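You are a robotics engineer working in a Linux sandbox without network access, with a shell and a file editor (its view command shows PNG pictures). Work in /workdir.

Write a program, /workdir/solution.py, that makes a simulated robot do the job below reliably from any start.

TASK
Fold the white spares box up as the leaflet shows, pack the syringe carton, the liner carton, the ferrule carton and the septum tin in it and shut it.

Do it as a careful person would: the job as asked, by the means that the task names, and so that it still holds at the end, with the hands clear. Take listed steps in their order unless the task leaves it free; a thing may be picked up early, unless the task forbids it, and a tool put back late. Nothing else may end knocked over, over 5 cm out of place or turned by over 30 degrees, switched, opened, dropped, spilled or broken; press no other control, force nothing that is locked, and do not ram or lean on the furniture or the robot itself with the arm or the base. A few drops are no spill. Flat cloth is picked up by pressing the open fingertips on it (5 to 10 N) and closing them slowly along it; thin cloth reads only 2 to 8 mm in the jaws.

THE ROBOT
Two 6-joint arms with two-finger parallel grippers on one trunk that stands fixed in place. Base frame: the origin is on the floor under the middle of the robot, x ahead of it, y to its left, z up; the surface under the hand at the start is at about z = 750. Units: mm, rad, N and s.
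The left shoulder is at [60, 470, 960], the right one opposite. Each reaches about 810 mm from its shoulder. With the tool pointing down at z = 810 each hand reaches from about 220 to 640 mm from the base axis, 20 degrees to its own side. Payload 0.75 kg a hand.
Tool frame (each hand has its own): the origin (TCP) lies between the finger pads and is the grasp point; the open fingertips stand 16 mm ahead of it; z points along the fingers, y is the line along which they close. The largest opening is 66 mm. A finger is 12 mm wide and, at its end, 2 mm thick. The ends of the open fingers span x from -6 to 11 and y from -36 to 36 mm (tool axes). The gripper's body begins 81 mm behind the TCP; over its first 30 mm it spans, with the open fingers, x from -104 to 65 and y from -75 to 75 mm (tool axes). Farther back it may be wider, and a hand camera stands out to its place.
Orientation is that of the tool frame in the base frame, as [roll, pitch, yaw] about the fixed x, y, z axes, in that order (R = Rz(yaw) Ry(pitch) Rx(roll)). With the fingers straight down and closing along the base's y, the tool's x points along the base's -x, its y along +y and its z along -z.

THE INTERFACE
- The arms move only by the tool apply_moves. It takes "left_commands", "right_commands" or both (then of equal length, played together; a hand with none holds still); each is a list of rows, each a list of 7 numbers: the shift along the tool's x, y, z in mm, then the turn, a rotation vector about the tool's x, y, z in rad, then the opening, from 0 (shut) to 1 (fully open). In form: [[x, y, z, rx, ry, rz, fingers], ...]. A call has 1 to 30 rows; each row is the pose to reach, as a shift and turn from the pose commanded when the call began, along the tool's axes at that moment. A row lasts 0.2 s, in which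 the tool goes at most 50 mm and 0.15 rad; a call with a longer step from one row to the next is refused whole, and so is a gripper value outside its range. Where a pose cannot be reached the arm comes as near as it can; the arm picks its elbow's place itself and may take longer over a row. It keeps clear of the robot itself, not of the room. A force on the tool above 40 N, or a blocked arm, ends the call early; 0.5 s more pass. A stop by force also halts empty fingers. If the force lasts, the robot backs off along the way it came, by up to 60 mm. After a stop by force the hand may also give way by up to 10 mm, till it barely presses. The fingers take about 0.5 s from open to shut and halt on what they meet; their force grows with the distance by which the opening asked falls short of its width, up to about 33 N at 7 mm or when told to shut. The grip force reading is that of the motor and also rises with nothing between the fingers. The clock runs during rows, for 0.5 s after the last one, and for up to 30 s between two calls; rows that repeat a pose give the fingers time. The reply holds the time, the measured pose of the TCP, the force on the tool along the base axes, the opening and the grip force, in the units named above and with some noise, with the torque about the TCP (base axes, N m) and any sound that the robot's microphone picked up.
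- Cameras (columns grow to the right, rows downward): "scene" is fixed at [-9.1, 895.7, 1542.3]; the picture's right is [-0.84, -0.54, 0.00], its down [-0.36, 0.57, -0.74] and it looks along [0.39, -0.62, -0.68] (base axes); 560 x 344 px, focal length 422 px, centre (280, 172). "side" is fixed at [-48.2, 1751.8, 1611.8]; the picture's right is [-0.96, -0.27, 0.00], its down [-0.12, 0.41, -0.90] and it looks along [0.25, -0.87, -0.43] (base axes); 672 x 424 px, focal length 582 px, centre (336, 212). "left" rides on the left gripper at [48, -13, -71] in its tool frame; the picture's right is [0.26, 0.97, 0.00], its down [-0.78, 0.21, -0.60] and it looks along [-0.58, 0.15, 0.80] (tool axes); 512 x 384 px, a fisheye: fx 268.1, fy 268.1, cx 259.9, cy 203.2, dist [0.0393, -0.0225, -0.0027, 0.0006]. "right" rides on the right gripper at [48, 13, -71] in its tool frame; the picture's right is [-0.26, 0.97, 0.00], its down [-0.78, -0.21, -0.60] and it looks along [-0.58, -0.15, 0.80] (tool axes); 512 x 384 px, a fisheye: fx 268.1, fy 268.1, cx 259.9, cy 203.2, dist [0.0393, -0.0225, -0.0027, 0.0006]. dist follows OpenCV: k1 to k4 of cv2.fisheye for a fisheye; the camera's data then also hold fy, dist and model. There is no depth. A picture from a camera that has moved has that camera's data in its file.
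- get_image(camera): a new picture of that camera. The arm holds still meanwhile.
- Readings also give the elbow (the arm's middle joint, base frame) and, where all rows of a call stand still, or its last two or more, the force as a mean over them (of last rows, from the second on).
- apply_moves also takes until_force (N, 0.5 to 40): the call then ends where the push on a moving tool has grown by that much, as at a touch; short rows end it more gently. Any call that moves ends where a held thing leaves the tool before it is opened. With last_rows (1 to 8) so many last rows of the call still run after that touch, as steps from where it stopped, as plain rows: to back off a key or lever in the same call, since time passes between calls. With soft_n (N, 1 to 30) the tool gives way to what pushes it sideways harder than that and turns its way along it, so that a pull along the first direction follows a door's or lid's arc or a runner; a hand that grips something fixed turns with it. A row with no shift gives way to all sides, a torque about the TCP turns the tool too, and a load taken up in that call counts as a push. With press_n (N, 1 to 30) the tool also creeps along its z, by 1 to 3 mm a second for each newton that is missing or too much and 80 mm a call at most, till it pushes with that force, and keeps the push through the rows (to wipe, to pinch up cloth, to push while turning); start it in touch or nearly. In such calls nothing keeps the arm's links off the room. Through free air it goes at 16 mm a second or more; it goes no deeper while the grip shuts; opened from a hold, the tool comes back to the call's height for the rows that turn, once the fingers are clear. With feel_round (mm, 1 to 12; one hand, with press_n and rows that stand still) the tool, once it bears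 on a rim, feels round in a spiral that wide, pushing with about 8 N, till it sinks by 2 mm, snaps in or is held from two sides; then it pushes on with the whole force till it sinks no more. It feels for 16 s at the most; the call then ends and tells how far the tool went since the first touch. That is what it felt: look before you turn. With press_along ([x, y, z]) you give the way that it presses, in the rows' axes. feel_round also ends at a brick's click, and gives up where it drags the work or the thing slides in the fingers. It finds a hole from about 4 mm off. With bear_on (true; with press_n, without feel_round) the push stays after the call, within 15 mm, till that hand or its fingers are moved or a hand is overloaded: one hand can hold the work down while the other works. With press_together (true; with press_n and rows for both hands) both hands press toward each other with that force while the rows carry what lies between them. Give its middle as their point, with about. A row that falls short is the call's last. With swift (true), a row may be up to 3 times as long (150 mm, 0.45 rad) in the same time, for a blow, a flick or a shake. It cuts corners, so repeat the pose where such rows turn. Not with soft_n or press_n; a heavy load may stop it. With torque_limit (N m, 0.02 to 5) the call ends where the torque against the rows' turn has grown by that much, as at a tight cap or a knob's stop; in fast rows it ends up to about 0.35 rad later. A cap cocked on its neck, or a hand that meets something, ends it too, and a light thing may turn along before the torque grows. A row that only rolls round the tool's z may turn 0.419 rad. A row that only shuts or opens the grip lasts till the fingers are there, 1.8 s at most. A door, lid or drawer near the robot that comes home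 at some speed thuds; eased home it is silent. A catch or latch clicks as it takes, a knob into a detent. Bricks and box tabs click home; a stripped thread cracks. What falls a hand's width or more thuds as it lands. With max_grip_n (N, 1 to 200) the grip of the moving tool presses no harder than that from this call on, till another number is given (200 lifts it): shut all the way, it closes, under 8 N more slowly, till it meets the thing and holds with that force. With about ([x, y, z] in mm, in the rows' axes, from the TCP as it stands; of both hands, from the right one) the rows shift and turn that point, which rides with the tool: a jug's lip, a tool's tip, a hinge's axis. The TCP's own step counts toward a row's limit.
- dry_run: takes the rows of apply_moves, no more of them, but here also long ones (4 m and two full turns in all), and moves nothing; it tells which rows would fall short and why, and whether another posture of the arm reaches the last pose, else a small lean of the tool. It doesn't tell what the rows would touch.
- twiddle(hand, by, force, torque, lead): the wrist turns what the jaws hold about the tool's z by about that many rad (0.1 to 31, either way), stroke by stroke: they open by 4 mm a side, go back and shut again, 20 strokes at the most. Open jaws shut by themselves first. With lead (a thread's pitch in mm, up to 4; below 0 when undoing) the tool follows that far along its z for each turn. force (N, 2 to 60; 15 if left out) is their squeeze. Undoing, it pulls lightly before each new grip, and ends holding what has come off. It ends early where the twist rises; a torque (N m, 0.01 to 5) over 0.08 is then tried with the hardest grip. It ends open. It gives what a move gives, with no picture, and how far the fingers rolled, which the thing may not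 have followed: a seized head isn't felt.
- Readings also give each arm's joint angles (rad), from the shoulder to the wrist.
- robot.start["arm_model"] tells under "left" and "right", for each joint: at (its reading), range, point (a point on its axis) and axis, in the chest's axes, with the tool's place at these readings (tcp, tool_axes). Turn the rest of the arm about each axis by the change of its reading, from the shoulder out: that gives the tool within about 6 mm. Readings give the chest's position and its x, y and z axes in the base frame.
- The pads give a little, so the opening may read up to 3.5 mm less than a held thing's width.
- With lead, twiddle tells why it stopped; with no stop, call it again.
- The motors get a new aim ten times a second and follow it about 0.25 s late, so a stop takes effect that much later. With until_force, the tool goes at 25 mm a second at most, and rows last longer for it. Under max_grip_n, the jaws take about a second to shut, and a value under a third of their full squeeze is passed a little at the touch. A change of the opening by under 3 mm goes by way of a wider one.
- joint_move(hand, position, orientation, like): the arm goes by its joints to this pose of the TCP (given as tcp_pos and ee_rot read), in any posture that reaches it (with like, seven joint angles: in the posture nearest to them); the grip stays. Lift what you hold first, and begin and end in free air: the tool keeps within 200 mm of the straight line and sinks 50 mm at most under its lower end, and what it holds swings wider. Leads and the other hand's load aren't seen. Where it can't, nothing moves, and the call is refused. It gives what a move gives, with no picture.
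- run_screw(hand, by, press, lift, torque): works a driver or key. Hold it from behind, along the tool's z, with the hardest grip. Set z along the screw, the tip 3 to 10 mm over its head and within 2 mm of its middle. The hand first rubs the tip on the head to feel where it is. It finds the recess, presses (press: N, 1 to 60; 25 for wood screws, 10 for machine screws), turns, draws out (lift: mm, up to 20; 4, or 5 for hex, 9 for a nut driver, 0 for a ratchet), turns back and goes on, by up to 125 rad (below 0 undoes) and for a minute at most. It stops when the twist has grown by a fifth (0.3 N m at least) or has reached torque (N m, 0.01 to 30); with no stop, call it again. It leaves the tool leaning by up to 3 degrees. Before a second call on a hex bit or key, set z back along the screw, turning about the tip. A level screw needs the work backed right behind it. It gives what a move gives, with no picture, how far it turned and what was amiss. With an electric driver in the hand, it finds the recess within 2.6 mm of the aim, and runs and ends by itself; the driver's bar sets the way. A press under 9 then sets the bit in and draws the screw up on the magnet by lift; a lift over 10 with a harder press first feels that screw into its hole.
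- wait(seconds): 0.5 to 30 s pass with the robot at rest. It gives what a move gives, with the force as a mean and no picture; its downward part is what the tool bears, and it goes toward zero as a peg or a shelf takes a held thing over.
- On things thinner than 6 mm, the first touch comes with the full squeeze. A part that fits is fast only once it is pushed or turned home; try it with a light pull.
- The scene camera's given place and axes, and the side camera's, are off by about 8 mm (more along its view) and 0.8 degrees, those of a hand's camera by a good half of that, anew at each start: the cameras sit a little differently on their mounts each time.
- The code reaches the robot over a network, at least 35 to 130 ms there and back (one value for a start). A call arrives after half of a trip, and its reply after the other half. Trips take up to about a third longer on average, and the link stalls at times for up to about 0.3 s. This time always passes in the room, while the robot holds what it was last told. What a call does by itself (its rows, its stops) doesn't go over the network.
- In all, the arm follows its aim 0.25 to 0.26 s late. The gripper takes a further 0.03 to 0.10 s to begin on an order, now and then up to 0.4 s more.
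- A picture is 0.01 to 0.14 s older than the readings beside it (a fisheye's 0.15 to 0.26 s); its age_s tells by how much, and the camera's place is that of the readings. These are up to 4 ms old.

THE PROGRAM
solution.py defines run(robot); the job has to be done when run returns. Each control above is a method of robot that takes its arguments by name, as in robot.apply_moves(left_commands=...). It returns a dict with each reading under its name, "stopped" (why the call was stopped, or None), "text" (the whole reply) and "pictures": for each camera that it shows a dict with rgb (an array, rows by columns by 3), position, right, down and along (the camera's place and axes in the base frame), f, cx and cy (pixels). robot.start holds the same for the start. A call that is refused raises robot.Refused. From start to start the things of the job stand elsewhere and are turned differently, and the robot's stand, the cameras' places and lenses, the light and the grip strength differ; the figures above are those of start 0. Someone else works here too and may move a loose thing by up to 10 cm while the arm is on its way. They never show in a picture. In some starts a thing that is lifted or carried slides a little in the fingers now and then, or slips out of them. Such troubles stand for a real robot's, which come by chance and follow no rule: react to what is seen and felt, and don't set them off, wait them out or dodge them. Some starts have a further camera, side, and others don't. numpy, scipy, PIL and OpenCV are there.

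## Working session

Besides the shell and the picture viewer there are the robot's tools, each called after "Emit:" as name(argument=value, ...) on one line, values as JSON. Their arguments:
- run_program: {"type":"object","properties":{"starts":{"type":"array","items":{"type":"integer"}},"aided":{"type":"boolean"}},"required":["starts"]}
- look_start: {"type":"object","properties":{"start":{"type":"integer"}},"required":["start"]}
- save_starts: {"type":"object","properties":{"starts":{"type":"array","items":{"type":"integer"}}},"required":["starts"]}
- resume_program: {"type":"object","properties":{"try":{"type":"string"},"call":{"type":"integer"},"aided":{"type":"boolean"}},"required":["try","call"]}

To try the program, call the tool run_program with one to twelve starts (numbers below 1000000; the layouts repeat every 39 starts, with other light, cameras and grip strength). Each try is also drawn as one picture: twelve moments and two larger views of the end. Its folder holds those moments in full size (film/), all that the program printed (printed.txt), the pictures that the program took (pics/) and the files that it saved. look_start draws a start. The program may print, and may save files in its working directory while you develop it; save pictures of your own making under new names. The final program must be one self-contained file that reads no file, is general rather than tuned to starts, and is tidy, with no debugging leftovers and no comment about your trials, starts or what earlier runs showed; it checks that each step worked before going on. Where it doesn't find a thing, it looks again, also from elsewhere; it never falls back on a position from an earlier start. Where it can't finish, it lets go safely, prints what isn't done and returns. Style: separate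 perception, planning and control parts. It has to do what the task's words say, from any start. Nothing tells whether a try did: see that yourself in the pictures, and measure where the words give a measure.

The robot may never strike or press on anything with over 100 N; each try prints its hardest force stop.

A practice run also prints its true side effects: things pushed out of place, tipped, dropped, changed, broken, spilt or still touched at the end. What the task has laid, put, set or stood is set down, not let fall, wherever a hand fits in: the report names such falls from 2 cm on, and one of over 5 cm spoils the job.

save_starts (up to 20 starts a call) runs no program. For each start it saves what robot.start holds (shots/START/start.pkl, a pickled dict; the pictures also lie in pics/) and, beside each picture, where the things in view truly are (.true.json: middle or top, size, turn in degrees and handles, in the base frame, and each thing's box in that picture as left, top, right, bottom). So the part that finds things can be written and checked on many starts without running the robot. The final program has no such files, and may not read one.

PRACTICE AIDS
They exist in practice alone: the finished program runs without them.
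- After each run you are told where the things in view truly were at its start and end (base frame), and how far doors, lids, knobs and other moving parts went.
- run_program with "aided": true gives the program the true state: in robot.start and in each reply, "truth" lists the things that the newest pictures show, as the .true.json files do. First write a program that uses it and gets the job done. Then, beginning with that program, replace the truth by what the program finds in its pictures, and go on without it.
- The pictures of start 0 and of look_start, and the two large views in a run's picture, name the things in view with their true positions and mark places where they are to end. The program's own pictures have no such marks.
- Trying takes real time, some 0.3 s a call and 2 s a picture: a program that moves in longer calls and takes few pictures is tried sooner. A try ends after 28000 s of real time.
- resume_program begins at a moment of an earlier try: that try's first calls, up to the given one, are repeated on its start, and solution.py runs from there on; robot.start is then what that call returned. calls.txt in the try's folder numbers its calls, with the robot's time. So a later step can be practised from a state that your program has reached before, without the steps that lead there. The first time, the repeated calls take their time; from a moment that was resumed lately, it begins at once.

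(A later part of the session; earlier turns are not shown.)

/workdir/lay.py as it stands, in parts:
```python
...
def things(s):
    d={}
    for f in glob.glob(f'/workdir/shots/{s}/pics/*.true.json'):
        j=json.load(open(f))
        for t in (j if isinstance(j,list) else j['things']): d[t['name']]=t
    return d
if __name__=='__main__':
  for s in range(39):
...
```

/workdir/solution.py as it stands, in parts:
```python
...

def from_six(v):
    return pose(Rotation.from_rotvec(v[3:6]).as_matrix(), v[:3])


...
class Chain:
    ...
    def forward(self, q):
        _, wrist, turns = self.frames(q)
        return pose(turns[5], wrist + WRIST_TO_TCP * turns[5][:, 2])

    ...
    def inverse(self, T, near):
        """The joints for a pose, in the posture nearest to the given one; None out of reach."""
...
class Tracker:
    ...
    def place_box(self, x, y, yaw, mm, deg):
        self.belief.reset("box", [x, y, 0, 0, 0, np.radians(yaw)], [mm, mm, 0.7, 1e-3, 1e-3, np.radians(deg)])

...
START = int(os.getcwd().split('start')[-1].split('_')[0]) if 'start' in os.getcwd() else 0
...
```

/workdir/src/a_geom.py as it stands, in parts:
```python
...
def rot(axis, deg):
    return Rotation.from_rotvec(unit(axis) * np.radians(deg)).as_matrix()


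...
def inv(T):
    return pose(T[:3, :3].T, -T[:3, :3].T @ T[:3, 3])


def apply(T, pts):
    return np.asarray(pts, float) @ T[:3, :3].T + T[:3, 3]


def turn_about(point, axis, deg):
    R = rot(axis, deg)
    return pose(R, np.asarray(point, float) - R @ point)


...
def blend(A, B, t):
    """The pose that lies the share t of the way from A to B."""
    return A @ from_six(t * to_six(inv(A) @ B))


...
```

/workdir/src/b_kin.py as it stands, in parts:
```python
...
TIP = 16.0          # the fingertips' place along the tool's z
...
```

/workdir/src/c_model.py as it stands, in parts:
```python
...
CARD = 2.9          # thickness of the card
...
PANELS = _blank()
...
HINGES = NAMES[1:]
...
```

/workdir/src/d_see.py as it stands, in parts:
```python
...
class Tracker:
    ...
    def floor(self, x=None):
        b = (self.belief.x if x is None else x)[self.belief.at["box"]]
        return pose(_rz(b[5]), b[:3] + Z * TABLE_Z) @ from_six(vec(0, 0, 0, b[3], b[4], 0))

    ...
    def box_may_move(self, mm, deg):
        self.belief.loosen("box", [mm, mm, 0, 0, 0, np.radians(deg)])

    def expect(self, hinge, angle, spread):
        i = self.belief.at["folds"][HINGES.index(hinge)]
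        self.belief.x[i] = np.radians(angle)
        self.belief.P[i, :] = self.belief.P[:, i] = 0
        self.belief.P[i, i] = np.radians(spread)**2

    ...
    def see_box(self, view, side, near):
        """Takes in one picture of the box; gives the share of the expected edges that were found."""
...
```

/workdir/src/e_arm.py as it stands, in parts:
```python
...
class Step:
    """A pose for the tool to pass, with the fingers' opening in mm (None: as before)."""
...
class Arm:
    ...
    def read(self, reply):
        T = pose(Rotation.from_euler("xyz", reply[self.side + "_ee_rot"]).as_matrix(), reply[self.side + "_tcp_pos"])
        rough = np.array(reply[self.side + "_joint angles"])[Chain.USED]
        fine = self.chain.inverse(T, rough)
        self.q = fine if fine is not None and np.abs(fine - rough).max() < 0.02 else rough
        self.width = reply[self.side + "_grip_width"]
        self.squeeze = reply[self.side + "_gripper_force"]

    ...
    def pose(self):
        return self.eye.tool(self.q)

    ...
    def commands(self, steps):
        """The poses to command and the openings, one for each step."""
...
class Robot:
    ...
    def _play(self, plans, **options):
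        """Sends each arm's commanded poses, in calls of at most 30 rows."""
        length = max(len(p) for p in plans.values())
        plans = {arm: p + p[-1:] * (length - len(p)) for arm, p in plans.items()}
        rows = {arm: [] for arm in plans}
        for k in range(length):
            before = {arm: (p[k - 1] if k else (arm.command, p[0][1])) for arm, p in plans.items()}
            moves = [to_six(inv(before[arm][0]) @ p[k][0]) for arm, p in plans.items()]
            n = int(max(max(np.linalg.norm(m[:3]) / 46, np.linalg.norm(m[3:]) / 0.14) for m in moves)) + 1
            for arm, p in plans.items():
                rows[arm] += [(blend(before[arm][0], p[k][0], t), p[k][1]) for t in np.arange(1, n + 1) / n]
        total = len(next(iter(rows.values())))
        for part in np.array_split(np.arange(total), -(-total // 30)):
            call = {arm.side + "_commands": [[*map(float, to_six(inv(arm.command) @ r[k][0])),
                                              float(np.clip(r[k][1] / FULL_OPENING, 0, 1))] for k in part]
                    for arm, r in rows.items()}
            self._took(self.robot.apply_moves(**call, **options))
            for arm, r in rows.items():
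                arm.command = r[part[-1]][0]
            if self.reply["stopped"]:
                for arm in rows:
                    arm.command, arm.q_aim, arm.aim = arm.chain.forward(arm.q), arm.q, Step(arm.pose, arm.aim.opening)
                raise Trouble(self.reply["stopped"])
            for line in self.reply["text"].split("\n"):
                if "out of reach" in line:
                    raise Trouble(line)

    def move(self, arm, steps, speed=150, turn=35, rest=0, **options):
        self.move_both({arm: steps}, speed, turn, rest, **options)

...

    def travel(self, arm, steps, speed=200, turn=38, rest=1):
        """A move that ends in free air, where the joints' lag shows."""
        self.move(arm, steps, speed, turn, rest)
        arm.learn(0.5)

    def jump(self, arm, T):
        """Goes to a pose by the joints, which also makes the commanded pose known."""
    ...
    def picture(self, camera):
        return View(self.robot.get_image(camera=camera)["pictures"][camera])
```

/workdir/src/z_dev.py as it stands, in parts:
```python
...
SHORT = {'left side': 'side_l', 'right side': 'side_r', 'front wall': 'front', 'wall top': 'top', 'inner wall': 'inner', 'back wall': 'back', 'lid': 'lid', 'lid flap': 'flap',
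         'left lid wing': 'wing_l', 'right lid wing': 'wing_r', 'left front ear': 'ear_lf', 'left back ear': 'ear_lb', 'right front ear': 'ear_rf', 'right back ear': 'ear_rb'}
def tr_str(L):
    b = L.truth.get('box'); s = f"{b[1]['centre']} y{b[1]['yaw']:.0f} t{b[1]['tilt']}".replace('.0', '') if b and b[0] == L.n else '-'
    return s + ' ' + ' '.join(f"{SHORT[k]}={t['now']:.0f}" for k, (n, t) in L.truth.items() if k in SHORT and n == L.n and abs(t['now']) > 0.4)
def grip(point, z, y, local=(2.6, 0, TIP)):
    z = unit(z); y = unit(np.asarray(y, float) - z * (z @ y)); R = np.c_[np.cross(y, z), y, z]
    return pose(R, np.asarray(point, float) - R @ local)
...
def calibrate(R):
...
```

Emit:
run_program(starts=[17,56,95,134], aided=true)

```text
start 17: the program ran to its end; ended at 41 s after 24 calls; force stops 1, the hardest at 42 N; side effects: none; picture: runs/011_start17/film.png
truly, at the start (base frame, mm): white spares box middle [490.0, 296.0, 751.0], turned 0.0 degrees; syringe carton middle [456.0, -182.0, 764.0], turned 156.0 degrees; white spares box inside top [490.0, 297.0, 753.0], turned 0.0 degrees; liner carton middle [500.0, -115.0, 763.0], turned 151.0 degrees; ferrule carton middle [565.0, -53.0, 763.0], turned 158.0 degrees; septum tin middle [487.0, -15.0, 764.0], turned 154.0 degrees; white spares box left side middle [372.0, 296.0, 751.0], turned to 0.0 degrees (shut 90.0, open 0.0); white spares box left front ear middle [372.0, 188.0, 751.0], turned to -0.0 degrees (shut 90.0, open 0.0); white spares box left back ear middle [372.0, 403.0, 751.0], turned to 0.0 degrees (shut 90.0, open 0.0); white spares box front wall middle [490.0, 187.0, 751.0], turned to -0.0 degrees (shut 90.0, open 0.0); white spares box back wall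 middle [490.0, 404.0, 751.0], turned to -0.0 degrees (shut 90.0, open 0.0); white spares box wall top middle [490.0, 158.0, 751.0], turned to -0.0 degrees (shut 90.0, open 0.0); white spares box inner wall middle [490.0, 128.0, 751.0], turned to -0.0 degrees (shut 90.0, open 0.0); white spares box right side middle [608.0, 296.0, 751.0], turned to 0.0 degrees (shut 90.0, open 0.0); grey picking tray middle [494.0, -103.0, 756.0], turned 154.0 degrees; white spares box right front ear middle [608.0, 188.0, 751.0], turned to -0.0 degrees (shut 90.0, open 0.0)
truly, at the end (base frame, mm): white spares box middle [501.0, 293.0, 752.0], turned 0.0 degrees; syringe carton middle [456.0, -182.0, 764.0], turned 156.0 degrees; white spares box inside top [501.0, 295.0, 753.0], turned 0.0 degrees; liner carton middle [500.0, -115.0, 763.0], turned 151.0 degrees; ferrule carton middle [565.0, -53.0, 763.0], turned 158.0 degrees; septum tin middle [487.0, -15.0, 764.0], turned 154.0 degrees; white spares box left side middle [383.0, 293.0, 755.0], turned to 7.1 degrees (shut 90.0, open 0.0); white spares box left front ear middle [383.0, 186.0, 755.0], turned to -0.0 degrees (shut 90.0, open 0.0); white spares box left back ear middle [384.0, 401.0, 755.0], turned to 0.1 degrees (shut 90.0, open 0.0); white spares box front wall middle [501.0, 185.0, 752.0], turned to 0.2 degrees (shut 90.0, open 0.0); white spares box back wall middle [501.0, 401.0, 752.0], turned to -0.0 degrees (shut 90.0, open 0.0); white spares box wall top middle [501.0, 155.0, 752.0], turned to -0.1 degrees (shut 90.0, open 0.0); white spares box inner wall middle [501.0, 125.0, 752.0], turned to -0.0 degrees (shut 90.0, open 0.0); white spares box left lid wing middle [394.0, 508.0, 752.0], turned to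 0.1 degrees (shut 90.0, open 0.0); white spares box right side middle [619.0, 293.0, 752.0], turned to -0.0 degrees (shut 90.0, open 0.0); white spares box lid middle [501.0, 504.0, 751.0], turned to 0.0 degrees (shut 90.0, open 0.0)
truly, parts that move: white spares box left side turns from 90 (shut) to 0 (open) degrees: 0 at the start, 0 to 7.2 on the way, 7.1 at the end; white spares box left front ear turns from 90 (shut) to 0 (open) degrees: -0 at the start, -0 to -0 on the way, -0 at the end; white spares box left back ear turns from 90 (shut) to 0 (open) degrees: 0 at the start, 0 to 0.1 on the way, 0.1 at the end; white spares box front wall turns from 90 (shut) to 0 (open) degrees: -0 at the start, -0 to 0.2 on the way, 0.2 at the end; white spares box back wall turns from 90 (shut) to 0 (open) degrees: -0 at the start, -0 to -0 on the way, -0 at the end; white spares box wall top turns from 90 (shut) to 0 (open) degrees: -0 at the start, -0.1 to -0 on the way, -0.1 at the end; white spares box inner wall turns from 90 (shut) to 0 (open) degrees: -0 at the start, -0 to -0 on the way, -0 at the end; white spares box right side turns from 90 (shut) to 0 (open) degrees: 0 at the start, 0 to 0 on the way, -0 at the end

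start 56: the program ran to its end; ended at 28 s after 15 calls; force stops 1, the hardest at 43 N; side effects: none; picture: runs/011_start56/film.png
truly, at the start (base frame, mm): white spares box middle [490.0, 296.0, 751.0], turned 0.0 degrees; syringe carton middle [456.0, -182.0, 764.0], turned 156.0 degrees; white spares box inside top [490.0, 298.0, 753.0], turned 0.0 degrees; liner carton middle [500.0, -115.0, 763.0], turned 151.0 degrees; ferrule carton middle [565.0, -53.0, 763.0], turned 158.0 degrees; septum tin middle [487.0, -15.0, 764.0], turned 154.0 degrees; white spares box left front ear middle [372.0, 188.0, 751.0], turned to -0.0 degrees (shut 90.0, open 0.0); white spares box left side middle [372.0, 296.0, 751.0], turned to 0.0 degrees (shut 90.0, open 0.0); white spares box front wall middle [490.0, 188.0, 751.0], turned to -0.0 degrees (shut 90.0, open 0.0); white spares box wall top middle [490.0, 158.0, 751.0], turned to -0.0 degrees (shut 90.0, open 0.0); white spares box inner wall middle [490.0, 128.0, 751.0], turned to -0.0 degrees (shut 90.0, open 0.0); white spares box left back ear middle [372.0, 403.0, 751.0], turned to 0.0 degrees (shut 90.0, open 0.0); white spares box right front ear middle [608.0, 188.0, 751.0], turned to -0.0 degrees (shut 90.0, open 0.0); white spares box back wall middle [490.0, 404.0, 751.0], turned to -0.0 degrees (shut 90.0, open 0.0); white spares box right side middle [608.0, 296.0, 751.0], turned to 0.0 degrees (shut 90.0, open 0.0); grey picking tray middle [494.0, -103.0, 756.0], turned 154.0 degrees
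truly, at the end (base frame, mm): white spares box middle [490.0, 295.0, 752.0], turned 0.0 degrees; syringe carton middle [456.0, -182.0, 764.0], turned 156.0 degrees; white spares box inside top [490.0, 297.0, 753.0], turned 0.0 degrees; liner carton middle [500.0, -115.0, 763.0], turned 151.0 degrees; ferrule carton middle [565.0, -53.0, 763.0], turned 158.0 degrees; septum tin middle [487.0, -15.0, 764.0], turned 154.0 degrees; white spares box left side middle [371.0, 295.0, 752.0], turned to 0.0 degrees (shut 90.0, open 0.0); white spares box left front ear middle [371.0, 188.0, 752.0], turned to 0.0 degrees (shut 90.0, open 0.0); white spares box left back ear middle [372.0, 403.0, 752.0], turned to 0.1 degrees (shut 90.0, open 0.0); white spares box front wall middle [489.0, 187.0, 752.0], turned to 0.2 degrees (shut 90.0, open 0.0); white spares box back wall middle [490.0, 403.0, 752.0], turned to 0.1 degrees (shut 90.0, open 0.0); white spares box wall top middle [489.0, 157.0, 752.0], turned to -0.0 degrees (shut 90.0, open 0.0); white spares box inner wall middle [489.0, 127.0, 752.0], turned to -0.0 degrees (shut 90.0, open 0.0); white spares box left lid wing middle [383.0, 510.0, 752.0], turned to 0.0 degrees (shut 90.0, open 0.0); white spares box right side middle [608.0, 295.0, 751.0], turned to -0.0 degrees (shut 90.0, open 0.0); white spares box lid middle [490.0, 506.0, 752.0], turned to -0.1 degrees (shut 90.0, open 0.0)
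truly, parts that move: white spares box left front ear turns from 90 (shut) to 0 (open) degrees: -0 at the start, -0 to -0 on the way, 0 at the end; white spares box left side turns from 90 (shut) to 0 (open) degrees: 0 at the start, 0 to 0 on the way, 0 at the end; white spares box front wall turns from 90 (shut) to 0 (open) degrees: -0 at the start, -0 to 0.2 on the way, 0.2 at the end; white spares box wall top turns from 90 (shut) to 0 (open) degrees: -0 at the start, -0 to -0 on the way, -0 at the end; white spares box inner wall turns from 90 (shut) to 0 (open) degrees: -0 at the start, -0 to -0 on the way, -0 at the end; white spares box left back ear turns from 90 (shut) to 0 (open) degrees: 0 at the start, 0 to 0.1 on the way, 0.1 at the end; white spares box right front ear turns from 90 (shut) to 0 (open) degrees: -0 at the start, -0 to -0 on the way, -0 at the end; white spares box back wall turns from 90 (shut) to 0 (open) degrees: -0 at the start, -0 to 0.1 on the way, 0.1 at the end

start 95: the program ran to its end; ended at 26 s after 15 calls; force stops 1, the hardest at 40 N; side effects: spares is still touched; picture: runs/011_start95/film.png
truly, at the start (base frame, mm): white spares box middle [490.0, 296.0, 751.0], turned 0.0 degrees; syringe carton middle [456.0, -182.0, 764.0], turned 156.0 degrees; white spares box inside top [490.0, 297.0, 753.0], turned 0.0 degrees; liner carton middle [500.0, -115.0, 763.0], turned 151.0 degrees; ferrule carton middle [565.0, -53.0, 763.0], turned 158.0 degrees; septum tin middle [487.0, -15.0, 764.0], turned 154.0 degrees; white spares box left side middle [372.0, 296.0, 751.0], turned to 0.0 degrees (shut 90.0, open 0.0); white spares box left front ear middle [372.0, 188.0, 751.0], turned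 to -0.0 degrees (shut 90.0, open 0.0); white spares box left back ear middle [372.0, 403.0, 751.0], turned to 0.0 degrees (shut 90.0, open 0.0); white spares box front wall middle [490.0, 187.0, 751.0], turned to -0.0 degrees (shut 90.0, open 0.0); white spares box wall top middle [490.0, 158.0, 751.0], turned to -0.0 degrees (shut 90.0, open 0.0); white spares box back wall middle [490.0, 404.0, 751.0], turned to -0.0 degrees (shut 90.0, open 0.0); microfibre cloth middle [412.0, -512.0, 753.0], its own corners [[314.0, -410.0, 753.0], [309.0, -604.0, 753.0], [504.0, -611.0, 753.0], [510.0, -416.0, 754.0]], 100% lying open; white spares box inner wall middle [490.0, 128.0, 751.0], turned to -0.0 degrees (shut 90.0, open 0.0); white spares box right side middle [608.0, 296.0, 751.0], turned to 0.0 degrees (shut 90.0, open 0.0); white spares box right front ear middle [608.0, 188.0, 751.0], turned to -0.0 degrees (shut 90.0, open 0.0)
truly, at the end (base frame, mm): white spares box middle [488.0, 295.0, 751.0], turned 0.0 degrees; syringe carton middle [456.0, -182.0, 764.0], turned 156.0 degrees; white spares box inside top [488.0, 297.0, 753.0], turned 0.0 degrees; liner carton middle [500.0, -115.0, 763.0], turned 151.0 degrees; ferrule carton middle [565.0, -53.0, 763.0], turned 158.0 degrees; septum tin middle [487.0, -15.0, 764.0], turned 154.0 degrees; white spares box left side middle [370.0, 295.0, 752.0], turned to 0.3 degrees (shut 90.0, open 0.0); white spares box left front ear middle [370.0, 188.0, 752.0], turned to 0.1 degrees (shut 90.0, open 0.0); white spares box left back ear middle [370.0, 403.0, 752.0], turned to 0.0 degrees (shut 90.0, open 0.0); white spares box front wall middle [488.0, 187.0, 752.0], turned to 0.3 degrees (shut 90.0, open 0.0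); white spares box back wall middle [488.0, 403.0, 751.0], turned to 0.0 degrees (shut 90.0, open 0.0); white spares box wall top middle [488.0, 157.0, 752.0], turned to -0.0 degrees (shut 90.0, open 0.0); white spares box inner wall middle [488.0, 127.0, 752.0], turned to -0.0 degrees (shut 90.0, open 0.0); white spares box left lid wing middle [381.0, 510.0, 752.0], turned to 0.1 degrees (shut 90.0, open 0.0); white spares box right side middle [606.0, 295.0, 752.0], turned to -0.0 degrees (shut 90.0, open 0.0); white spares box lid middle [488.0, 506.0, 752.0], turned to -0.0 degrees (shut 90.0, open 0.0)
truly, parts that move: white spares box left side turns from 90 (shut) to 0 (open) degrees: 0 at the start, 0 to 0.3 on the way, 0.3 at the end; white spares box left front ear turns from 90 (shut) to 0 (open) degrees: -0 at the start, -0 to 0.1 on the way, 0.1 at the end; white spares box left back ear turns from 90 (shut) to 0 (open) degrees: 0 at the start, 0 to 0 on the way, 0 at the end; white spares box front wall turns from 90 (shut) to 0 (open) degrees: -0 at the start, -0 to 0.3 on the way, 0.3 at the end; white spares box wall top turns from 90 (shut) to 0 (open) degrees: -0 at the start, -0 to -0 on the way, -0 at the end; white spares box back wall turns from 90 (shut) to 0 (open) degrees: -0 at the start, -0 to -0 on the way, 0 at the end; white spares box inner wall turns from 90 (shut) to 0 (open) degrees: -0 at the start, -0 to -0 on the way, -0 at the end; white spares box right side turns from 90 (shut) to 0 (open) degrees: 0 at the start, 0 to 0 on the way, -0 at the end

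start 134: the program ran to its end; ended at 79 s after 50 calls; force stops 0; side effects: none; picture: runs/011_start134/film.png
truly, at the start (base frame, mm): white spares box middle [490.0, 296.0, 751.0], turned 0.0 degrees; syringe carton middle [456.0, -182.0, 764.0], turned 156.0 degrees; white spares box inside top [490.0, 298.0, 753.0], turned 0.0 degrees; liner carton middle [500.0, -115.0, 763.0], turned 151.0 degrees; ferrule carton middle [565.0, -53.0, 763.0], turned 158.0 degrees; septum tin middle [487.0, -15.0, 764.0], turned 154.0 degrees; white spares box left front ear middle [372.0, 188.0, 751.0], turned to -0.0 degrees (shut 90.0, open 0.0); white spares box left side middle [372.0, 296.0, 751.0], turned to 0.0 degrees (shut 90.0, open 0.0); white spares box front wall middle [490.0, 188.0, 751.0], turned to -0.0 degrees (shut 90.0, open 0.0); white spares box wall top middle [490.0, 158.0, 751.0], turned to -0.0 degrees (shut 90.0, open 0.0); white spares box inner wall middle [490.0, 128.0, 751.0], turned to -0.0 degrees (shut 90.0, open 0.0); white spares box left back ear middle [372.0, 403.0, 751.0], turned to 0.0 degrees (shut 90.0, open 0.0); white spares box back wall middle [490.0, 404.0, 751.0], turned to -0.0 degrees (shut 90.0, open 0.0); white spares box right front ear middle [608.0, 188.0, 751.0], turned to -0.0 degrees (shut 90.0, open 0.0); white spares box right side middle [608.0, 296.0, 751.0], turned to 0.0 degrees (shut 90.0, open 0.0); white spares box right back ear middle [608.0, 404.0, 751.0], turned to 0.0 degrees (shut 90.0, open 0.0)
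truly, at the end (base frame, mm): white spares box middle [522.0, 295.0, 751.0], turned 2.0 degrees; syringe carton middle [456.0, -182.0, 764.0], turned 156.0 degrees; white spares box inside top [522.0, 296.0, 753.0], turned 2.0 degrees; liner carton middle [500.0, -115.0, 763.0], turned 151.0 degrees; ferrule carton middle [565.0, -53.0, 763.0], turned 158.0 degrees; septum tin middle [487.0, -15.0, 764.0], turned 154.0 degrees; white spares box left front ear middle [407.0, 183.0, 752.0], turned to 0.6 degrees (shut 90.0, open 0.0); white spares box left side middle [404.0, 291.0, 752.0], turned to 0.4 degrees (shut 90.0, open 0.0); white spares box front wall middle [525.0, 186.0, 752.0], turned to 0.3 degrees (shut 90.0, open 0.0); white spares box wall top middle [526.0, 156.0, 752.0], turned to -0.0 degrees (shut 90.0, open 0.0); white spares box inner wall middle [527.0, 127.0, 752.0], turned to -0.0 degrees (shut 90.0, open 0.0); white spares box left back ear middle [400.0, 398.0, 752.0], turned to 0.4 degrees (shut 90.0, open 0.0); white spares box back wall middle [518.0, 403.0, 751.0], turned to -0.0 degrees (shut 90.0, open 0.0); white spares box right front ear middle [643.0, 191.0, 752.0], turned to 0.4 degrees (shut 90.0, open 0.0); white spares box right side middle [640.0, 298.0, 752.0], turned to 0.0 degrees (shut 90.0, open 0.0); white spares box left lid wing middle [408.0, 506.0, 752.0], turned to 0.0 degrees (shut 90.0, open 0.0)
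truly, parts that move: white spares box left front ear turns from 90 (shut) to 0 (open) degrees: -0 at the start, -0 to 0.6 on the way, 0.6 at the end; white spares box left side turns from 90 (shut) to 0 (open) degrees: 0 at the start, 0 to 0.8 on the way, 0.4 at the end; white spares box front wall turns from 90 (shut) to 0 (open) degrees: -0 at the start, -0 to 0.4 on the way, 0.3 at the end; white spares box wall top turns from 90 (shut) to 0 (open) degrees: -0 at the start, -0 to -0 on the way, -0 at the end; white spares box inner wall turns from 90 (shut) to 0 (open) degrees: -0 at the start, -0 to -0 on the way, -0 at the end; white spares box left back ear turns from 90 (shut) to 0 (open) degrees: 0 at the start, 0 to 0.4 on the way, 0.4 at the end; white spares box back wall turns from 90 (shut) to 0 (open) degrees: -0 at the start, -0 to -0 on the way, -0 at the end; white spares box right front ear turns from 90 (shut) to 0 (open) degrees: -0 at the start, -0 to 0.4 on the way, 0.4 at the end
```

```bash
cd /workdir && ./show 011 17,56,95,134 9 | grep -v "fold 60\|fold 135  " | sed 's/\[-[0-9. -]*\] \[[0-9. -]*\] w/w/'
```

```text
== 17
15 w 56.7 g 8.7 F [-18. 8. 27.] | [489, 295, 751] y0 t0 
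16 w 47.1 g 0.0 F [-11. 2. 7.] | [497, 294, 751] y1 t0 side_l=7
20 LOOK 0.85 true 7.2 0.0 w 66.0 g 0.1 F [12. -5. -2.] | [502, 294, 752] y0 t0 side_l=7
TROUBLE stopped in row 2 (left hand): the force on the tool passed its limit at 42 N (the readings are from after the stop); the commanded pose is now the measured one
== 56
TROUBLE stopped in row 2 (left hand): the force on the tool passed its limit at 43 N (the readings are from after the stop); the commanded pose is now the measured one
== 95
TROUBLE stopped in row 2 (left hand): the force on the tool passed its limit at 40 N (the readings are from after the stop); the commanded pose is now the measured one
== 134
15 w 55.8 g 5.9 F [-16. 5. 17.] | [493, 295, 751] y0 t0 
16 w 48.1 g 0.2 F [-12. 3. 7.] | [497, 295, 751] y0 t0 
20 LOOK 0.94 true 0.3 0.3 w 66.1 g 0.1 F [12. -6. -3.] | [502, 295, 751] y1 t0 
24 w 55.5 g 4.8 F [-19. 5. 20.] | [503, 294, 751] y1 t0 
25 w 47.1 g 0.0 F [-13. 4. 6.] | [507, 294, 751] y1 t0 
29 LOOK 0.92 true 0.8 0.5 w 65.8 g 0.1 F [12. -5. -3.] | [511, 295, 751] y1 t0 
33 w 56.0 g 6.4 F [-20. 6. 20.] | [512, 294, 751] y1 t0 
34 w 47.6 g 0.0 F [-13. 3. 8.] | [517, 294, 751] y2 t0 
38 LOOK 0.92 true 0.4 0.6 w 65.6 g 0.1 F [11. -6. -1.] | [522, 295, 751] y2 t0 
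41 w 29.4 g 0.1 F [-7. 4. 6.] | [522, 295, 751] y2 t0 
43 w 0.1 g 26.2 F [-5. 4. 6.] | [522, 295, 751] y2 t0 
44 fold 135 w 0.1 g 25.3 F [-21. 6. 4.] | [522, 295, 751] y2 t0 
45 fold 70 w 0.1 g 26.0 F [10. -5. -6.] | [522, 295, 751] y2 t0 
46 w 23.8 g 0.0 F [10. -4. -7.] | [522, 295, 751] y2 t0 
49 LOOK 0.94 true 0.4 0.6 w 65.6 g 0.2 F [-12. 4. -1.] | [522, 295, 751] y2 t0 
TROUBLE left hand out of reach, approached as far as the arm can: row 11 (row 11: the arm would meet the robot's body; short by 4.0 mm and 0.035 rad)
```

```bash
cd /workdir && cat > exp/e6.py <<'EOF'
def experiment(R):
    sys.stdout = open('more.txt', 'w', buffering=1)
    calibrate(R); tr, L = R.tracker, R.left
    B = tr.floor(); B0 = B.copy()
    def go(T, w=None, d=0, free=False, **k):
        Ts = T if isinstance(T, list) else [T]
        (R.travel if free else R.move)(L, [Step(pose(None,-Z*d) @ B @ t, w) for t in Ts], **k)
    def now(h='side_l'): return R.robot.truth[[k for k in SHORT if SHORT[k] == h][0]][1]['now']
    def look():
        R.jump(L, B @ grip((-100, 0, 80), -Z, X)); R.move(L, [Step(L.aim.T, 66)], rest=1, max_grip_n=200); tr.box_may_move(8, 2)
        v = R.picture('left'); tr.expect('side_l', now(), 1); tr.see_box(v, 'left', L.q)
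        return tr.floor()
    def pinch(xin, w, roll):
        return grip((xin, 0, CARD), rot(Y, roll) @ -Z, X, (2.6, w / 2, TIP))
    def down(): return dict(press_along=(L.command[:3, :3].T @ -Z).tolist())
    def st():
        T = inv(B) @ L.pose; a, b = (apply(T, (2.6, s * L.width / 2, TIP)) for s in (-1, 1))
        return f"[{now():.0f}d w{L.width:.1f} g{L.squeeze:.0f} z{a[2]:.1f},{b[2]:.1f} F{R.reply['left_wrist_force'][2]:.0f}]"
    first = True
    for n, g, r0, xin in [(8, 4, -2.7, -82), (12, 4, -2.7, -82), (12, 6, -2.7, -82), (8, 3, -2, -82), (12, 5, -2, -82), (12, 5, -3.7, -82), (5, 3, -2.7, -82), (15, 8, -2.7, -82),
                          (12, 5, -2, -90), (8, 4, -2.7, -90), (12, 8, -2.7, -90), (12, 5, -1, -82)]:
        out = []
        try:
            w = 144.7 + xin + 3
            go(pinch(xin, w, r0), w, -20, free=True)
            go(pinch(xin, w, r0), w, -5, free=True, speed=40)
            go(pinch(xin, w, r0), w, -5, rest=4, press_n=n, **down()); out.append(st())
            if first: print(R.reply['text'][:1200]); first = False
            R._play({L: [(L.command, 0)] * 5}, press_n=n, max_grip_n=g, **down()); L.aim = Step(L.aim.T, 0); out.append(st())
            p = apply(L.command, (2.6, L.width / 2, TIP)); C = L.command
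            for a, b, m in ((0, 4, 8), (4, 20, 6)):
                R._play({L: [(turn_about(p, B[:3, 1], t) @ C, 0) for t in np.linspace(a, b, m + 1)[1:]]}, press_n=n, **down()); out.append(st())
        except Trouble as e: out.append(str(e)[:90])
        print(n, g, r0, xin, *out)
        R._play({L: [(L.command, 66)] * 2 + [(pose(None, Z * 30) @ L.command, 66)]}); L.aim = Step(L.aim.T, 66)
        B = look()
        try:
            go(grip((-105, 0, CARD), -Z, X), 50, -25, free=True); go(grip((-105, 0, CARD), -Z, X), 50, -5, free=True, speed=40)
            R._play({L: [(L.command, 50)] * 4}, press_n=4, **down())
            C = L.command; R._play({L: [(blend(C, B0 @ inv(B) @ C, t), 50) for t in (.3, .6, 1, 1)]}, press_n=4, **down())
        except Trouble as e: print('drag', str(e)[:90])
        R._play({L: [(pose(None, Z * 30) @ L.command, 50)]})
        B = look(); print('   ', R.robot.truth['box'][1]['centre'], now())
EOF
./mk e6
```

```text
ok
```

Emit:
run_program(starts=[0], aided=true)

```text
start 0: the program ran to its end; ended at 278 s after 209 calls; force stops 6, the hardest at 51 N; side effects: none; picture: runs/012_start0/film.png
truly, at the start (base frame, mm): white spares box middle [412.0, 257.0, 751.0], turned 0.0 degrees; syringe carton middle [466.0, -183.0, 764.0], turned -121.0 degrees; white spares box inside top [412.0, 259.0, 753.0], turned 0.0 degrees; liner carton middle [404.0, -131.0, 763.0], turned -126.0 degrees; ferrule carton middle [351.0, -59.0, 763.0], turned -119.0 degrees; septum tin middle [304.0, -132.0, 764.0], turned -123.0 degrees; grey picking tray middle [392.0, -135.0, 756.0], turned -123.0 degrees; white spares box left side middle [294.0, 257.0, 751.0], turned to 0.0 degrees (shut 90.0, open 0.0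); white spares box front wall middle [413.0, 149.0, 751.0], turned to -0.0 degrees (shut 90.0, open 0.0); white spares box left front ear middle [295.0, 149.0, 751.0], turned to -0.0 degrees (shut 90.0, open 0.0); white spares box wall top middle [413.0, 119.0, 751.0], turned to -0.0 degrees (shut 90.0, open 0.0); white spares box inner wall middle [413.0, 90.0, 751.0], turned to -0.0 degrees (shut 90.0, open 0.0); white spares box back wall middle [412.0, 366.0, 751.0], turned to -0.0 degrees (shut 90.0, open 0.0); white spares box left back ear middle [294.0, 364.0, 751.0], turned to 0.0 degrees (shut 90.0, open 0.0); headspace cap middle [605.0, -64.0, 821.0], turned -90.0 degrees; white spares box right side middle [530.0, 258.0, 751.0], turned to 0.0 degrees (shut 90.0, open 0.0)
truly, at the end (base frame, mm): white spares box middle [407.0, 251.0, 752.0], turned -3.0 degrees; syringe carton middle [466.0, -183.0, 764.0], turned -121.0 degrees; white spares box inside top [407.0, 253.0, 753.0], turned -3.0 degrees; liner carton middle [404.0, -131.0, 763.0], turned -126.0 degrees; ferrule carton middle [351.0, -59.0, 763.0], turned -119.0 degrees; septum tin middle [304.0, -132.0, 764.0], turned -123.0 degrees; white spares box left side middle [289.0, 258.0, 751.0], turned to -0.0 degrees (shut 90.0, open 0.0); white spares box left back ear middle [295.0, 365.0, 752.0], turned to 0.4 degrees (shut 90.0, open 0.0); white spares box left front ear middle [283.0, 150.0, 752.0], turned to 0.5 degrees (shut 90.0, open 0.0); white spares box back wall middle [413.0, 359.0, 752.0], turned to -0.0 degrees (shut 90.0, open 0.0); white spares box front wall middle [401.0, 143.0, 752.0], turned to 0.2 degrees (shut 90.0, open 0.0); white spares box wall top middle [399.0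, 113.0, 752.0], turned to 0.0 degrees (shut 90.0, open 0.0); white spares box inner wall middle [397.0, 84.0, 752.0], turned to 0.0 degrees (shut 90.0, open 0.0); white spares box left lid wing middle [312.0, 471.0, 752.0], turned to 0.1 degrees (shut 90.0, open 0.0); white spares box right side middle [525.0, 244.0, 752.0], turned to 0.1 degrees (shut 90.0, open 0.0); white spares box lid middle [419.0, 462.0, 752.0], turned to 0.0 degrees (shut 90.0, open 0.0)
truly, parts that move: white spares box left side turns from 90 (shut) to 0 (open) degrees: 0 at the start, -0.1 to 4.2 on the way, -0 at the end; white spares box front wall turns from 90 (shut) to 0 (open) degrees: -0 at the start, -0 to 0.2 on the way, 0.2 at the end; white spares box left front ear turns from 90 (shut) to 0 (open) degrees: -0 at the start, -0 to 0.5 on the way, 0.5 at the end; white spares box wall top turns from 90 (shut) to 0 (open) degrees: -0 at the start, -0 to -0 on the way, 0 at the end; white spares box inner wall turns from 90 (shut) to 0 (open) degrees: -0 at the start, -0 to -0 on the way, 0 at the end; white spares box back wall turns from 90 (shut) to 0 (open) degrees: -0 at the start, -0 to 0.1 on the way, -0 at the end; white spares box left back ear turns from 90 (shut) to 0 (open) degrees: 0 at the start, 0 to 0.4 on the way, 0.4 at the end; white spares box right side turns from 90 (shut) to 0 (open) degrees: 0 at the start, 0 to 0.1 on the way, 0.1 at the end
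```

```bash
cd /workdir && sed -n '9,$p' runs/012_start0/more.txt | grep -v "^right_\|^chest\|elbow" | cut -c1-230
```

```text
clock: 25.3
left_tcp_pos: [294.0, 252.4, 767.3]
left_ee_rot: [3.075, 0.026, 1.592]
left_wrist_force: [1.8, -1.0, 14.2]
left_mean force: [0.72, 0.2, 19.09]
left_wrist_torque: [0.12, 0.58, -0.1]
left_grip_width: 65.9
left_gripper_force: 0.1
left_joint angles: [0.766, 0.33, 0.0, 2.278, -0.063, 0.471, -0.728]
left joints allow a turn about the tool's z of: [2.269, -3.665]
8 4 -2.7 -82 [0d w65.9 g0 z0.7,3.9 F14] [0d w58.3 g2 z1.0,3.8 F8] [4d w58.2 g3 z4.3,3.6 F18] [1d w39.8 g0 z15.9,4.5 F13]
    [410.0, 256.0, 752.0] 0.0
12 4 -2.7 -82 stopped in row 5 (left hand): the force on the tool passed its limit at 42 N (the readings
    [409.0, 257.0, 752.0] 0.0
12 6 -2.7 -82 [0d w65.7 g0 z0.3,3.0 F17] [0d w64.1 g4 z0.5,3.3 F17] [3d w61.0 g6 z4.0,2.9 F19] [0d w47.2 g1 z17.0,3.6 F14]
    [407.0, 256.0, 751.0] 0.1
8 3 -2 -82 [0d w65.5 g0 z0.2,2.8 F21] [0d w61.8 g1 z0.4,3.1 F6] [1d w57.6 g1 z4.3,3.2 F16] [1d w35.3 g0 z14.0,3.5 F16]
    [405.0, 256.0, 751.0] 0.0
12 5 -2 -82 stopped in row 5 (left hand): the force on the tool passed its limit at 46 N (the readings
    [406.0, 256.0, 752.0] 0.0
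12 5 -3.7 -82 stopped in row 4 (left hand): the force on the tool passed its limit at 43 N (the readings
    [405.0, 257.0, 751.0] 0.0
5 3 -2.7 -82 [0d w65.7 g0 z0.4,3.3 F15] [0d w59.7 g5 z0.6,3.1 F3] [1d w46.6 g1 z4.2,3.3 F11] [1d w16.1 g0 z8.9,4.0 F5]
    [405.0, 256.0, 751.0] 0.0
15 8 -2.7 -82 stopped in row 4 (left hand): the force on the tool passed its limit at 49 N (the readings
    [405.0, 256.0, 751.0] 0.0
12 5 -2 -90 stopped in row 5 (left hand): the force on the tool passed its limit at 45 N (the readings
    [406.0, 256.0, 751.0] 0.0
8 4 -2.7 -90 [0d w58.0 g2 z0.3,3.2 F18] [0d w53.8 g2 z0.8,3.4 F6] [3d w53.3 g2 z3.7,3.2 F16] [1d w34.6 g0 z13.5,3.7 F11]
    [407.0, 254.0, 751.0] 0.0
12 8 -2.7 -90 stopped in row 4 (left hand): the force on the tool passed its limit at 51 N (the readings
    [408.0, 254.0, 751.0] 0.0
12 5 -1 -82 [0d w65.3 g0 z1.0,3.0 F21] [0d w61.4 g5 z1.0,2.9 F11] [4d w61.4 g5 z4.6,2.9 F20] [0d w31.9 g0 z13.3,3.5 F12]
    [407.0, 251.0, 752.0] -0.0
```

```bash
cd /workdir && cat >> src/z_dev.py <<'EOF'
LONG = {v: k for k, v in SHORT.items()}
def true_angle(R, h):
    t = R.robot.truth.get(LONG[h]); return t[1]['now'] if t else 0.0
def hinge_frame(name, along=0.0):
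    """x outward, z up, origin on the crease at the card's top face."""
    p = PANELS[name]
    return pose(np.c_[p.outward, np.cross(Z, p.outward), Z], p.hinge + Z * CARD / 2 + along * np.cross(Z, p.outward))
EOF
cat > exp/e7.py <<'EOF'
def experiment(R):
    sys.stdout = open('more.txt', 'w', buffering=1)
    calibrate(R); tr, L = R.tracker, R.left
    def look(T):
        R.travel(L, [Step(T, 66)], max_grip_n=200); tr.box_may_move(8, 2)
        v = R.picture('left')
        for h in HINGES: tr.expect(h, true_angle(R, h), 1)
        tr.see_box(v, 'left', L.q)
    tests = [('wing_l', 4, -1, 10, 0), ('flap', 4, -1, 14, 0), ('ear_lf', 4, -1, 0, 5), ('ear_rf', 3, -1, 8, 0), ('inner', 4, -1, 0, 7), ('side_r', 4, -1, 12, 0), ('side_l', 4, -2, 0, 6)]
    for name, depth, r0, g, over in tests:
        out = []
        n = PANELS[name].length + (6.8 if name == 'inner' else 0); xin = -min(7, 63 - n); w = n - xin + 3
        F = lambda: tr.floor() @ hinge_frame('top' if name == 'inner' else name)
        s = 1 if (F()[:3, 0] @ (-1, .8, 0)) < 0 else -1
        def pinch(w, roll, d): return pose(None, -Z * d) @ H @ grip((xin, 0, 0), rot(Y, -roll) @ -Z, s * X, (2.6, -s * w / 2, TIP))
        def st():
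            T = inv(H) @ L.pose; a, b = (apply(T, (2.6, k * s * L.width / 2, TIP)) for k in (1, -1))
            ang = true_angle(R, name) + (true_angle(R, 'top') if name == 'inner' else 0)
            return f"[{ang:.0f}d w{L.width:.1f} g{L.squeeze:.0f} z{a[2]:.1f},{b[2]:.1f} F{np.linalg.norm(R.reply['left_wrist_force']):.0f}]"
        try:
            H = F(); look(pinch(w, 0, -80)); H = F()
            R.travel(L, [Step(pinch(w, r0, -20), w)]); R.travel(L, [Step(pinch(w, r0, -6))], speed=40)
            R.move(L, [Step(pinch(w, r0, 1.5))], speed=20, rest=1)
            z0 = apply(inv(H) @ L.pose, (2.6, -s * L.width / 2, TIP))[2]; d = depth - z0
            R.move(L, [Step(pinch(w, r0, d))], speed=20, rest=1); out.append(st())
            c = 0 if g else w - 3 - over
            R._play({L: [(L.commands([Step(pinch(w - 3, r0, d), c)])[0])] * 5}, **({'max_grip_n': g} if g else {})); out.append(st())
            w = L.width
            for roll in (3, 8, 15, 25, 42):
                R.move(L, [Step(pinch(w, roll, d))], turn=20); out.append(st())
        except Trouble as e: out.append(str(e)[:90])
        print(name, depth, r0, g, over, *out)
        R.move(L, [Step(pose(None, Z * 12) @ L.aim.T, 66)], rest=2, max_grip_n=200)
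        R.move(L, [Step(pose(None, Z * 80) @ L.aim.T, 66)])
        look(pinch(w, 0, -100)); print('    rest', tr_str(R.robot))
EOF
./mk e7
```

```text
ok
```

Emit:
run_program(starts=[0], aided=true)

```text
start 0: the program crashed; ended at 21 s after 11 calls; force stops 0; side effects: none; picture: runs/013_start0/film.png
truly, at the start (base frame, mm): white spares box middle [412.0, 257.0, 751.0], turned 0.0 degrees; syringe carton middle [466.0, -183.0, 764.0], turned -121.0 degrees; white spares box inside top [412.0, 259.0, 753.0], turned 0.0 degrees; liner carton middle [404.0, -131.0, 763.0], turned -126.0 degrees; ferrule carton middle [351.0, -59.0, 763.0], turned -119.0 degrees; septum tin middle [304.0, -132.0, 764.0], turned -123.0 degrees; grey picking tray middle [392.0, -135.0, 756.0], turned -123.0 degrees; white spares box left side middle [294.0, 257.0, 751.0], turned to 0.0 degrees (shut 90.0, open 0.0); white spares box front wall middle [413.0, 149.0, 751.0], turned to -0.0 degrees (shut 90.0, open 0.0); white spares box left front ear middle [295.0, 149.0, 751.0], turned to -0.0 degrees (shut 90.0, open 0.0); white spares box wall top middle [413.0, 119.0, 751.0], turned to -0.0 degrees (shut 90.0, open 0.0); white spares box inner wall middle [413.0, 90.0, 751.0], turned to -0.0 degrees (shut 90.0, open 0.0); white spares box back wall middle [412.0, 366.0, 751.0], turned to -0.0 degrees (shut 90.0, open 0.0); white spares box left back ear middle [294.0, 364.0, 751.0], turned to 0.0 degrees (shut 90.0, open 0.0); headspace cap middle [605.0, -64.0, 821.0], turned -90.0 degrees; white spares box right side middle [530.0, 258.0, 751.0], turned to 0.0 degrees (shut 90.0, open 0.0)
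truly, at the end (base frame, mm): white spares box middle [412.0, 257.0, 751.0], turned 0.0 degrees; syringe carton middle [466.0, -183.0, 764.0], turned -121.0 degrees; white spares box inside top [412.0, 259.0, 753.0], turned 0.0 degrees; liner carton middle [404.0, -131.0, 763.0], turned -126.0 degrees; ferrule carton middle [351.0, -59.0, 763.0], turned -119.0 degrees; septum tin middle [304.0, -132.0, 764.0], turned -123.0 degrees; white spares box front wall middle [413.0, 149.0, 751.0], turned to -0.0 degrees (shut 90.0, open 0.0); white spares box wall top middle [413.0, 119.0, 751.0], turned to -0.0 degrees (shut 90.0, open 0.0); white spares box right side middle [530.0, 258.0, 751.0], turned to 0.0 degrees (shut 90.0, open 0.0); white spares box left side middle [294.0, 257.0, 751.0], turned to 0.0 degrees (shut 90.0, open 0.0); white spares box inner wall middle [413.0, 90.0, 751.0], turned to -0.0 degrees (shut 90.0, open 0.0); white spares box right front ear middle [531.0, 150.0, 751.0], turned to -0.0 degrees (shut 90.0, open 0.0); white spares box back wall middle [412.0, 366.0, 751.0], turned to -0.0 degrees (shut 90.0, open 0.0); white spares box left front ear middle [295.0, 149.0, 751.0], turned to -0.0 degrees (shut 90.0, open 0.0); vial cap middle [604.0, 200.0, 782.0], turned -90.0 degrees; white spares box right back ear middle [530.0, 365.0, 751.0], turned to 0.0 degrees (shut 90.0, open 0.0)
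truly, parts that move: white spares box left side turns from 90 (shut) to 0 (open) degrees: 0 at the start, 0 to 0 on the way, 0 at the end; white spares box front wall turns from 90 (shut) to 0 (open) degrees: -0 at the start, -0 to -0 on the way, -0 at the end; white spares box left front ear turns from 90 (shut) to 0 (open) degrees: -0 at the start, -0 to -0 on the way, -0 at the end; white spares box wall top turns from 90 (shut) to 0 (open) degrees: -0 at the start, -0 to -0 on the way, -0 at the end; white spares box inner wall turns from 90 (shut) to 0 (open) degrees: -0 at the start, -0 to -0 on the way, -0 at the end; white spares box back wall turns from 90 (shut) to 0 (open) degrees: -0 at the start, -0 to -0 on the way, -0 at the end; white spares box left back ear turns from 90 (shut) to 0 (open) degrees: 0 at the start, 0 to 0 on the way, 0 at the end; white spares box right side turns from 90 (shut) to 0 (open) degrees: 0 at the start, 0 to 0 on the way, 0 at the end
Traceback (most recent call last):
  File "solution.py", line 865, in run
    try: experiment(R)
         ~~~~~~~~~~^^^
  File "solution.py", line 898, in experiment
    H = F(); look(pinch(w, 0, -80)); H = F()
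             ~~~~^^^^^^^^^^^^^^^^^^
  File "solution.py", line 882, in look
    R.travel(L, [Step(T, 66)], max_grip_n=200); tr.box_may_move(8, 2)
    ~~~~~~~~^^^^^^^^^^^^^^^^^^^^^^^^^^^^^^^^^^
TypeError: Robot.travel() got an unexpected keyword argument 'max_grip_n'
```

```bash
cd /workdir && sed -n '9,$p' runs/013_start0/more.txt | cut -c1-300
```

```text
(no output)
```

```bash
cd /workdir && python3 - <<'EOF'
s=open('src/e_arm.py').read()
s=s.replace('''    def travel(self, arm, steps, speed=200, turn=38, rest=1):
        """A move that ends in free air, where the joints' lag shows."""
        self.move(arm, steps, speed, turn, rest)''','''    def travel(self, arm, steps, speed=200, turn=38, rest=1, **options):
        """A move that ends in free air, where the joints' lag shows."""
        self.move(arm, steps, speed, turn, rest, **options)''')
open('src/e_arm.py','w').write(s)
EOF
cat > mock.py <<'EOF'
"""Kinematic smoke test: python3 mock.py START"""
import sys, os, pickle, copy, json, glob
import numpy as np
sys.path.insert(0, '/workdir'); from lay import things
S = int(sys.argv[1]); os.makedirs(f'/tmp/mock_start{S}', exist_ok=True); os.chdir(f'/tmp/mock_start{S}')
g = {'__name__': 'sol'}; exec(compile(open('/workdir/solution.py').read(), 'solution.py', 'exec'), g)
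Rotation = g['Rotation']; st = pickle.load(open(f'/workdir/shots/{S % 39}/start.pkl', 'rb')); TH = things(S % 39)
class Mock:
    class Refused(Exception): pass
    def __init__(s):
        s.start = st; s.ch = {h: g['Chain'](st, h) for h in ('left', 'right')}
        s.q = {h: np.array(st[h + '_joint angles'])[g['Chain'].USED] for h in s.ch}; s.w = {h: 66. for h in s.ch}; s.t = 0; s.n = 0
        st['truth'] = list(TH.values())
    def reply(s):
        s.n += 1; r = {'stopped': None, 'text': '', 'clock': s.t, 'truth': list(TH.values()), 'pictures': st['pictures']}
        for h in s.ch:
            T = s.ch[h].forward(s.q[h])
            r.update({h + '_tcp_pos': T[:3, 3].tolist(), h + '_ee_rot': Rotation.from_matrix(T[:3, :3]).as_euler('xyz').tolist(), h + '_joint angles': np.insert(s.q[h], 2, 0).tolist(),
                      h + '_grip_width': max(s.w[h], 2.0), h + '_gripper_force': 10. * (s.w[h] < 2), h + '_wrist_force': [0, 0, 0]})
        return r
    def apply_moves(s, **a):
        for h in s.ch:
            rows = a.get(h + '_commands'); T0 = s.ch[h].forward(s.q[h]); assert rows is None or 1 <= len(rows) <= 30
            for r in rows or []:
                q = s.ch[h].inverse(T0 @ g['from_six'](np.array(r[:6])), s.q[h]); assert q is not None
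                if np.abs(q - s.q[h]).max() > 0.6: print('MOCK big joint step', h, (q - s.q[h]).round(2), q.round(2), file=sys.stderr)
                s.q[h] = q; s.w[h] = r[6] * 66
        s.t += 0.5 + 0.2 * max(len(a.get(h + '_commands') or []) for h in s.ch); return s.reply()
    def joint_move(s, hand, position, orientation, like):
        s.q[hand] = s.ch[hand].inverse(g['pose'](Rotation.from_euler('xyz', orientation).as_matrix(), position), np.array(like)[g['Chain'].USED]); s.t += 3; return s.reply()
    def get_image(s, camera): return {'pictures': st['pictures'], 'truth': list(TH.values())}
    def wait(s, seconds): return s.reply()
    def dry_run(s, **a): return s.reply()
b = TH['white spares box']; T = g['Tracker']
T.see_box = lambda *a, **k: 0.9; T.see_fingers = lambda *a: True
T.find_blank = lambda self, *a: self.place_box(*b['centre'][:2], b['yaw'], 1, 1) or 3.0
m = Mock(); g['run'](m); sys.stdout = sys.__stdout__
print('mock end', round(m.t), 's', m.n, 'calls'); os.system('grep -h TROUBLE more.txt 2>/dev/null; grep -h "cannot reach" more.txt | cut -c1-150')
EOF
./mk e7 && python3 mock.py 0
```

```text
ok
TROUBLE the left arm cannot reach [396. 549. 884.]
flap 4 -1 14 0 the left arm cannot reach [396. 549. 852.]
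TROUBLE the left arm cannot reach [396. 549. 884.]
mock end 36 s 22 calls
```

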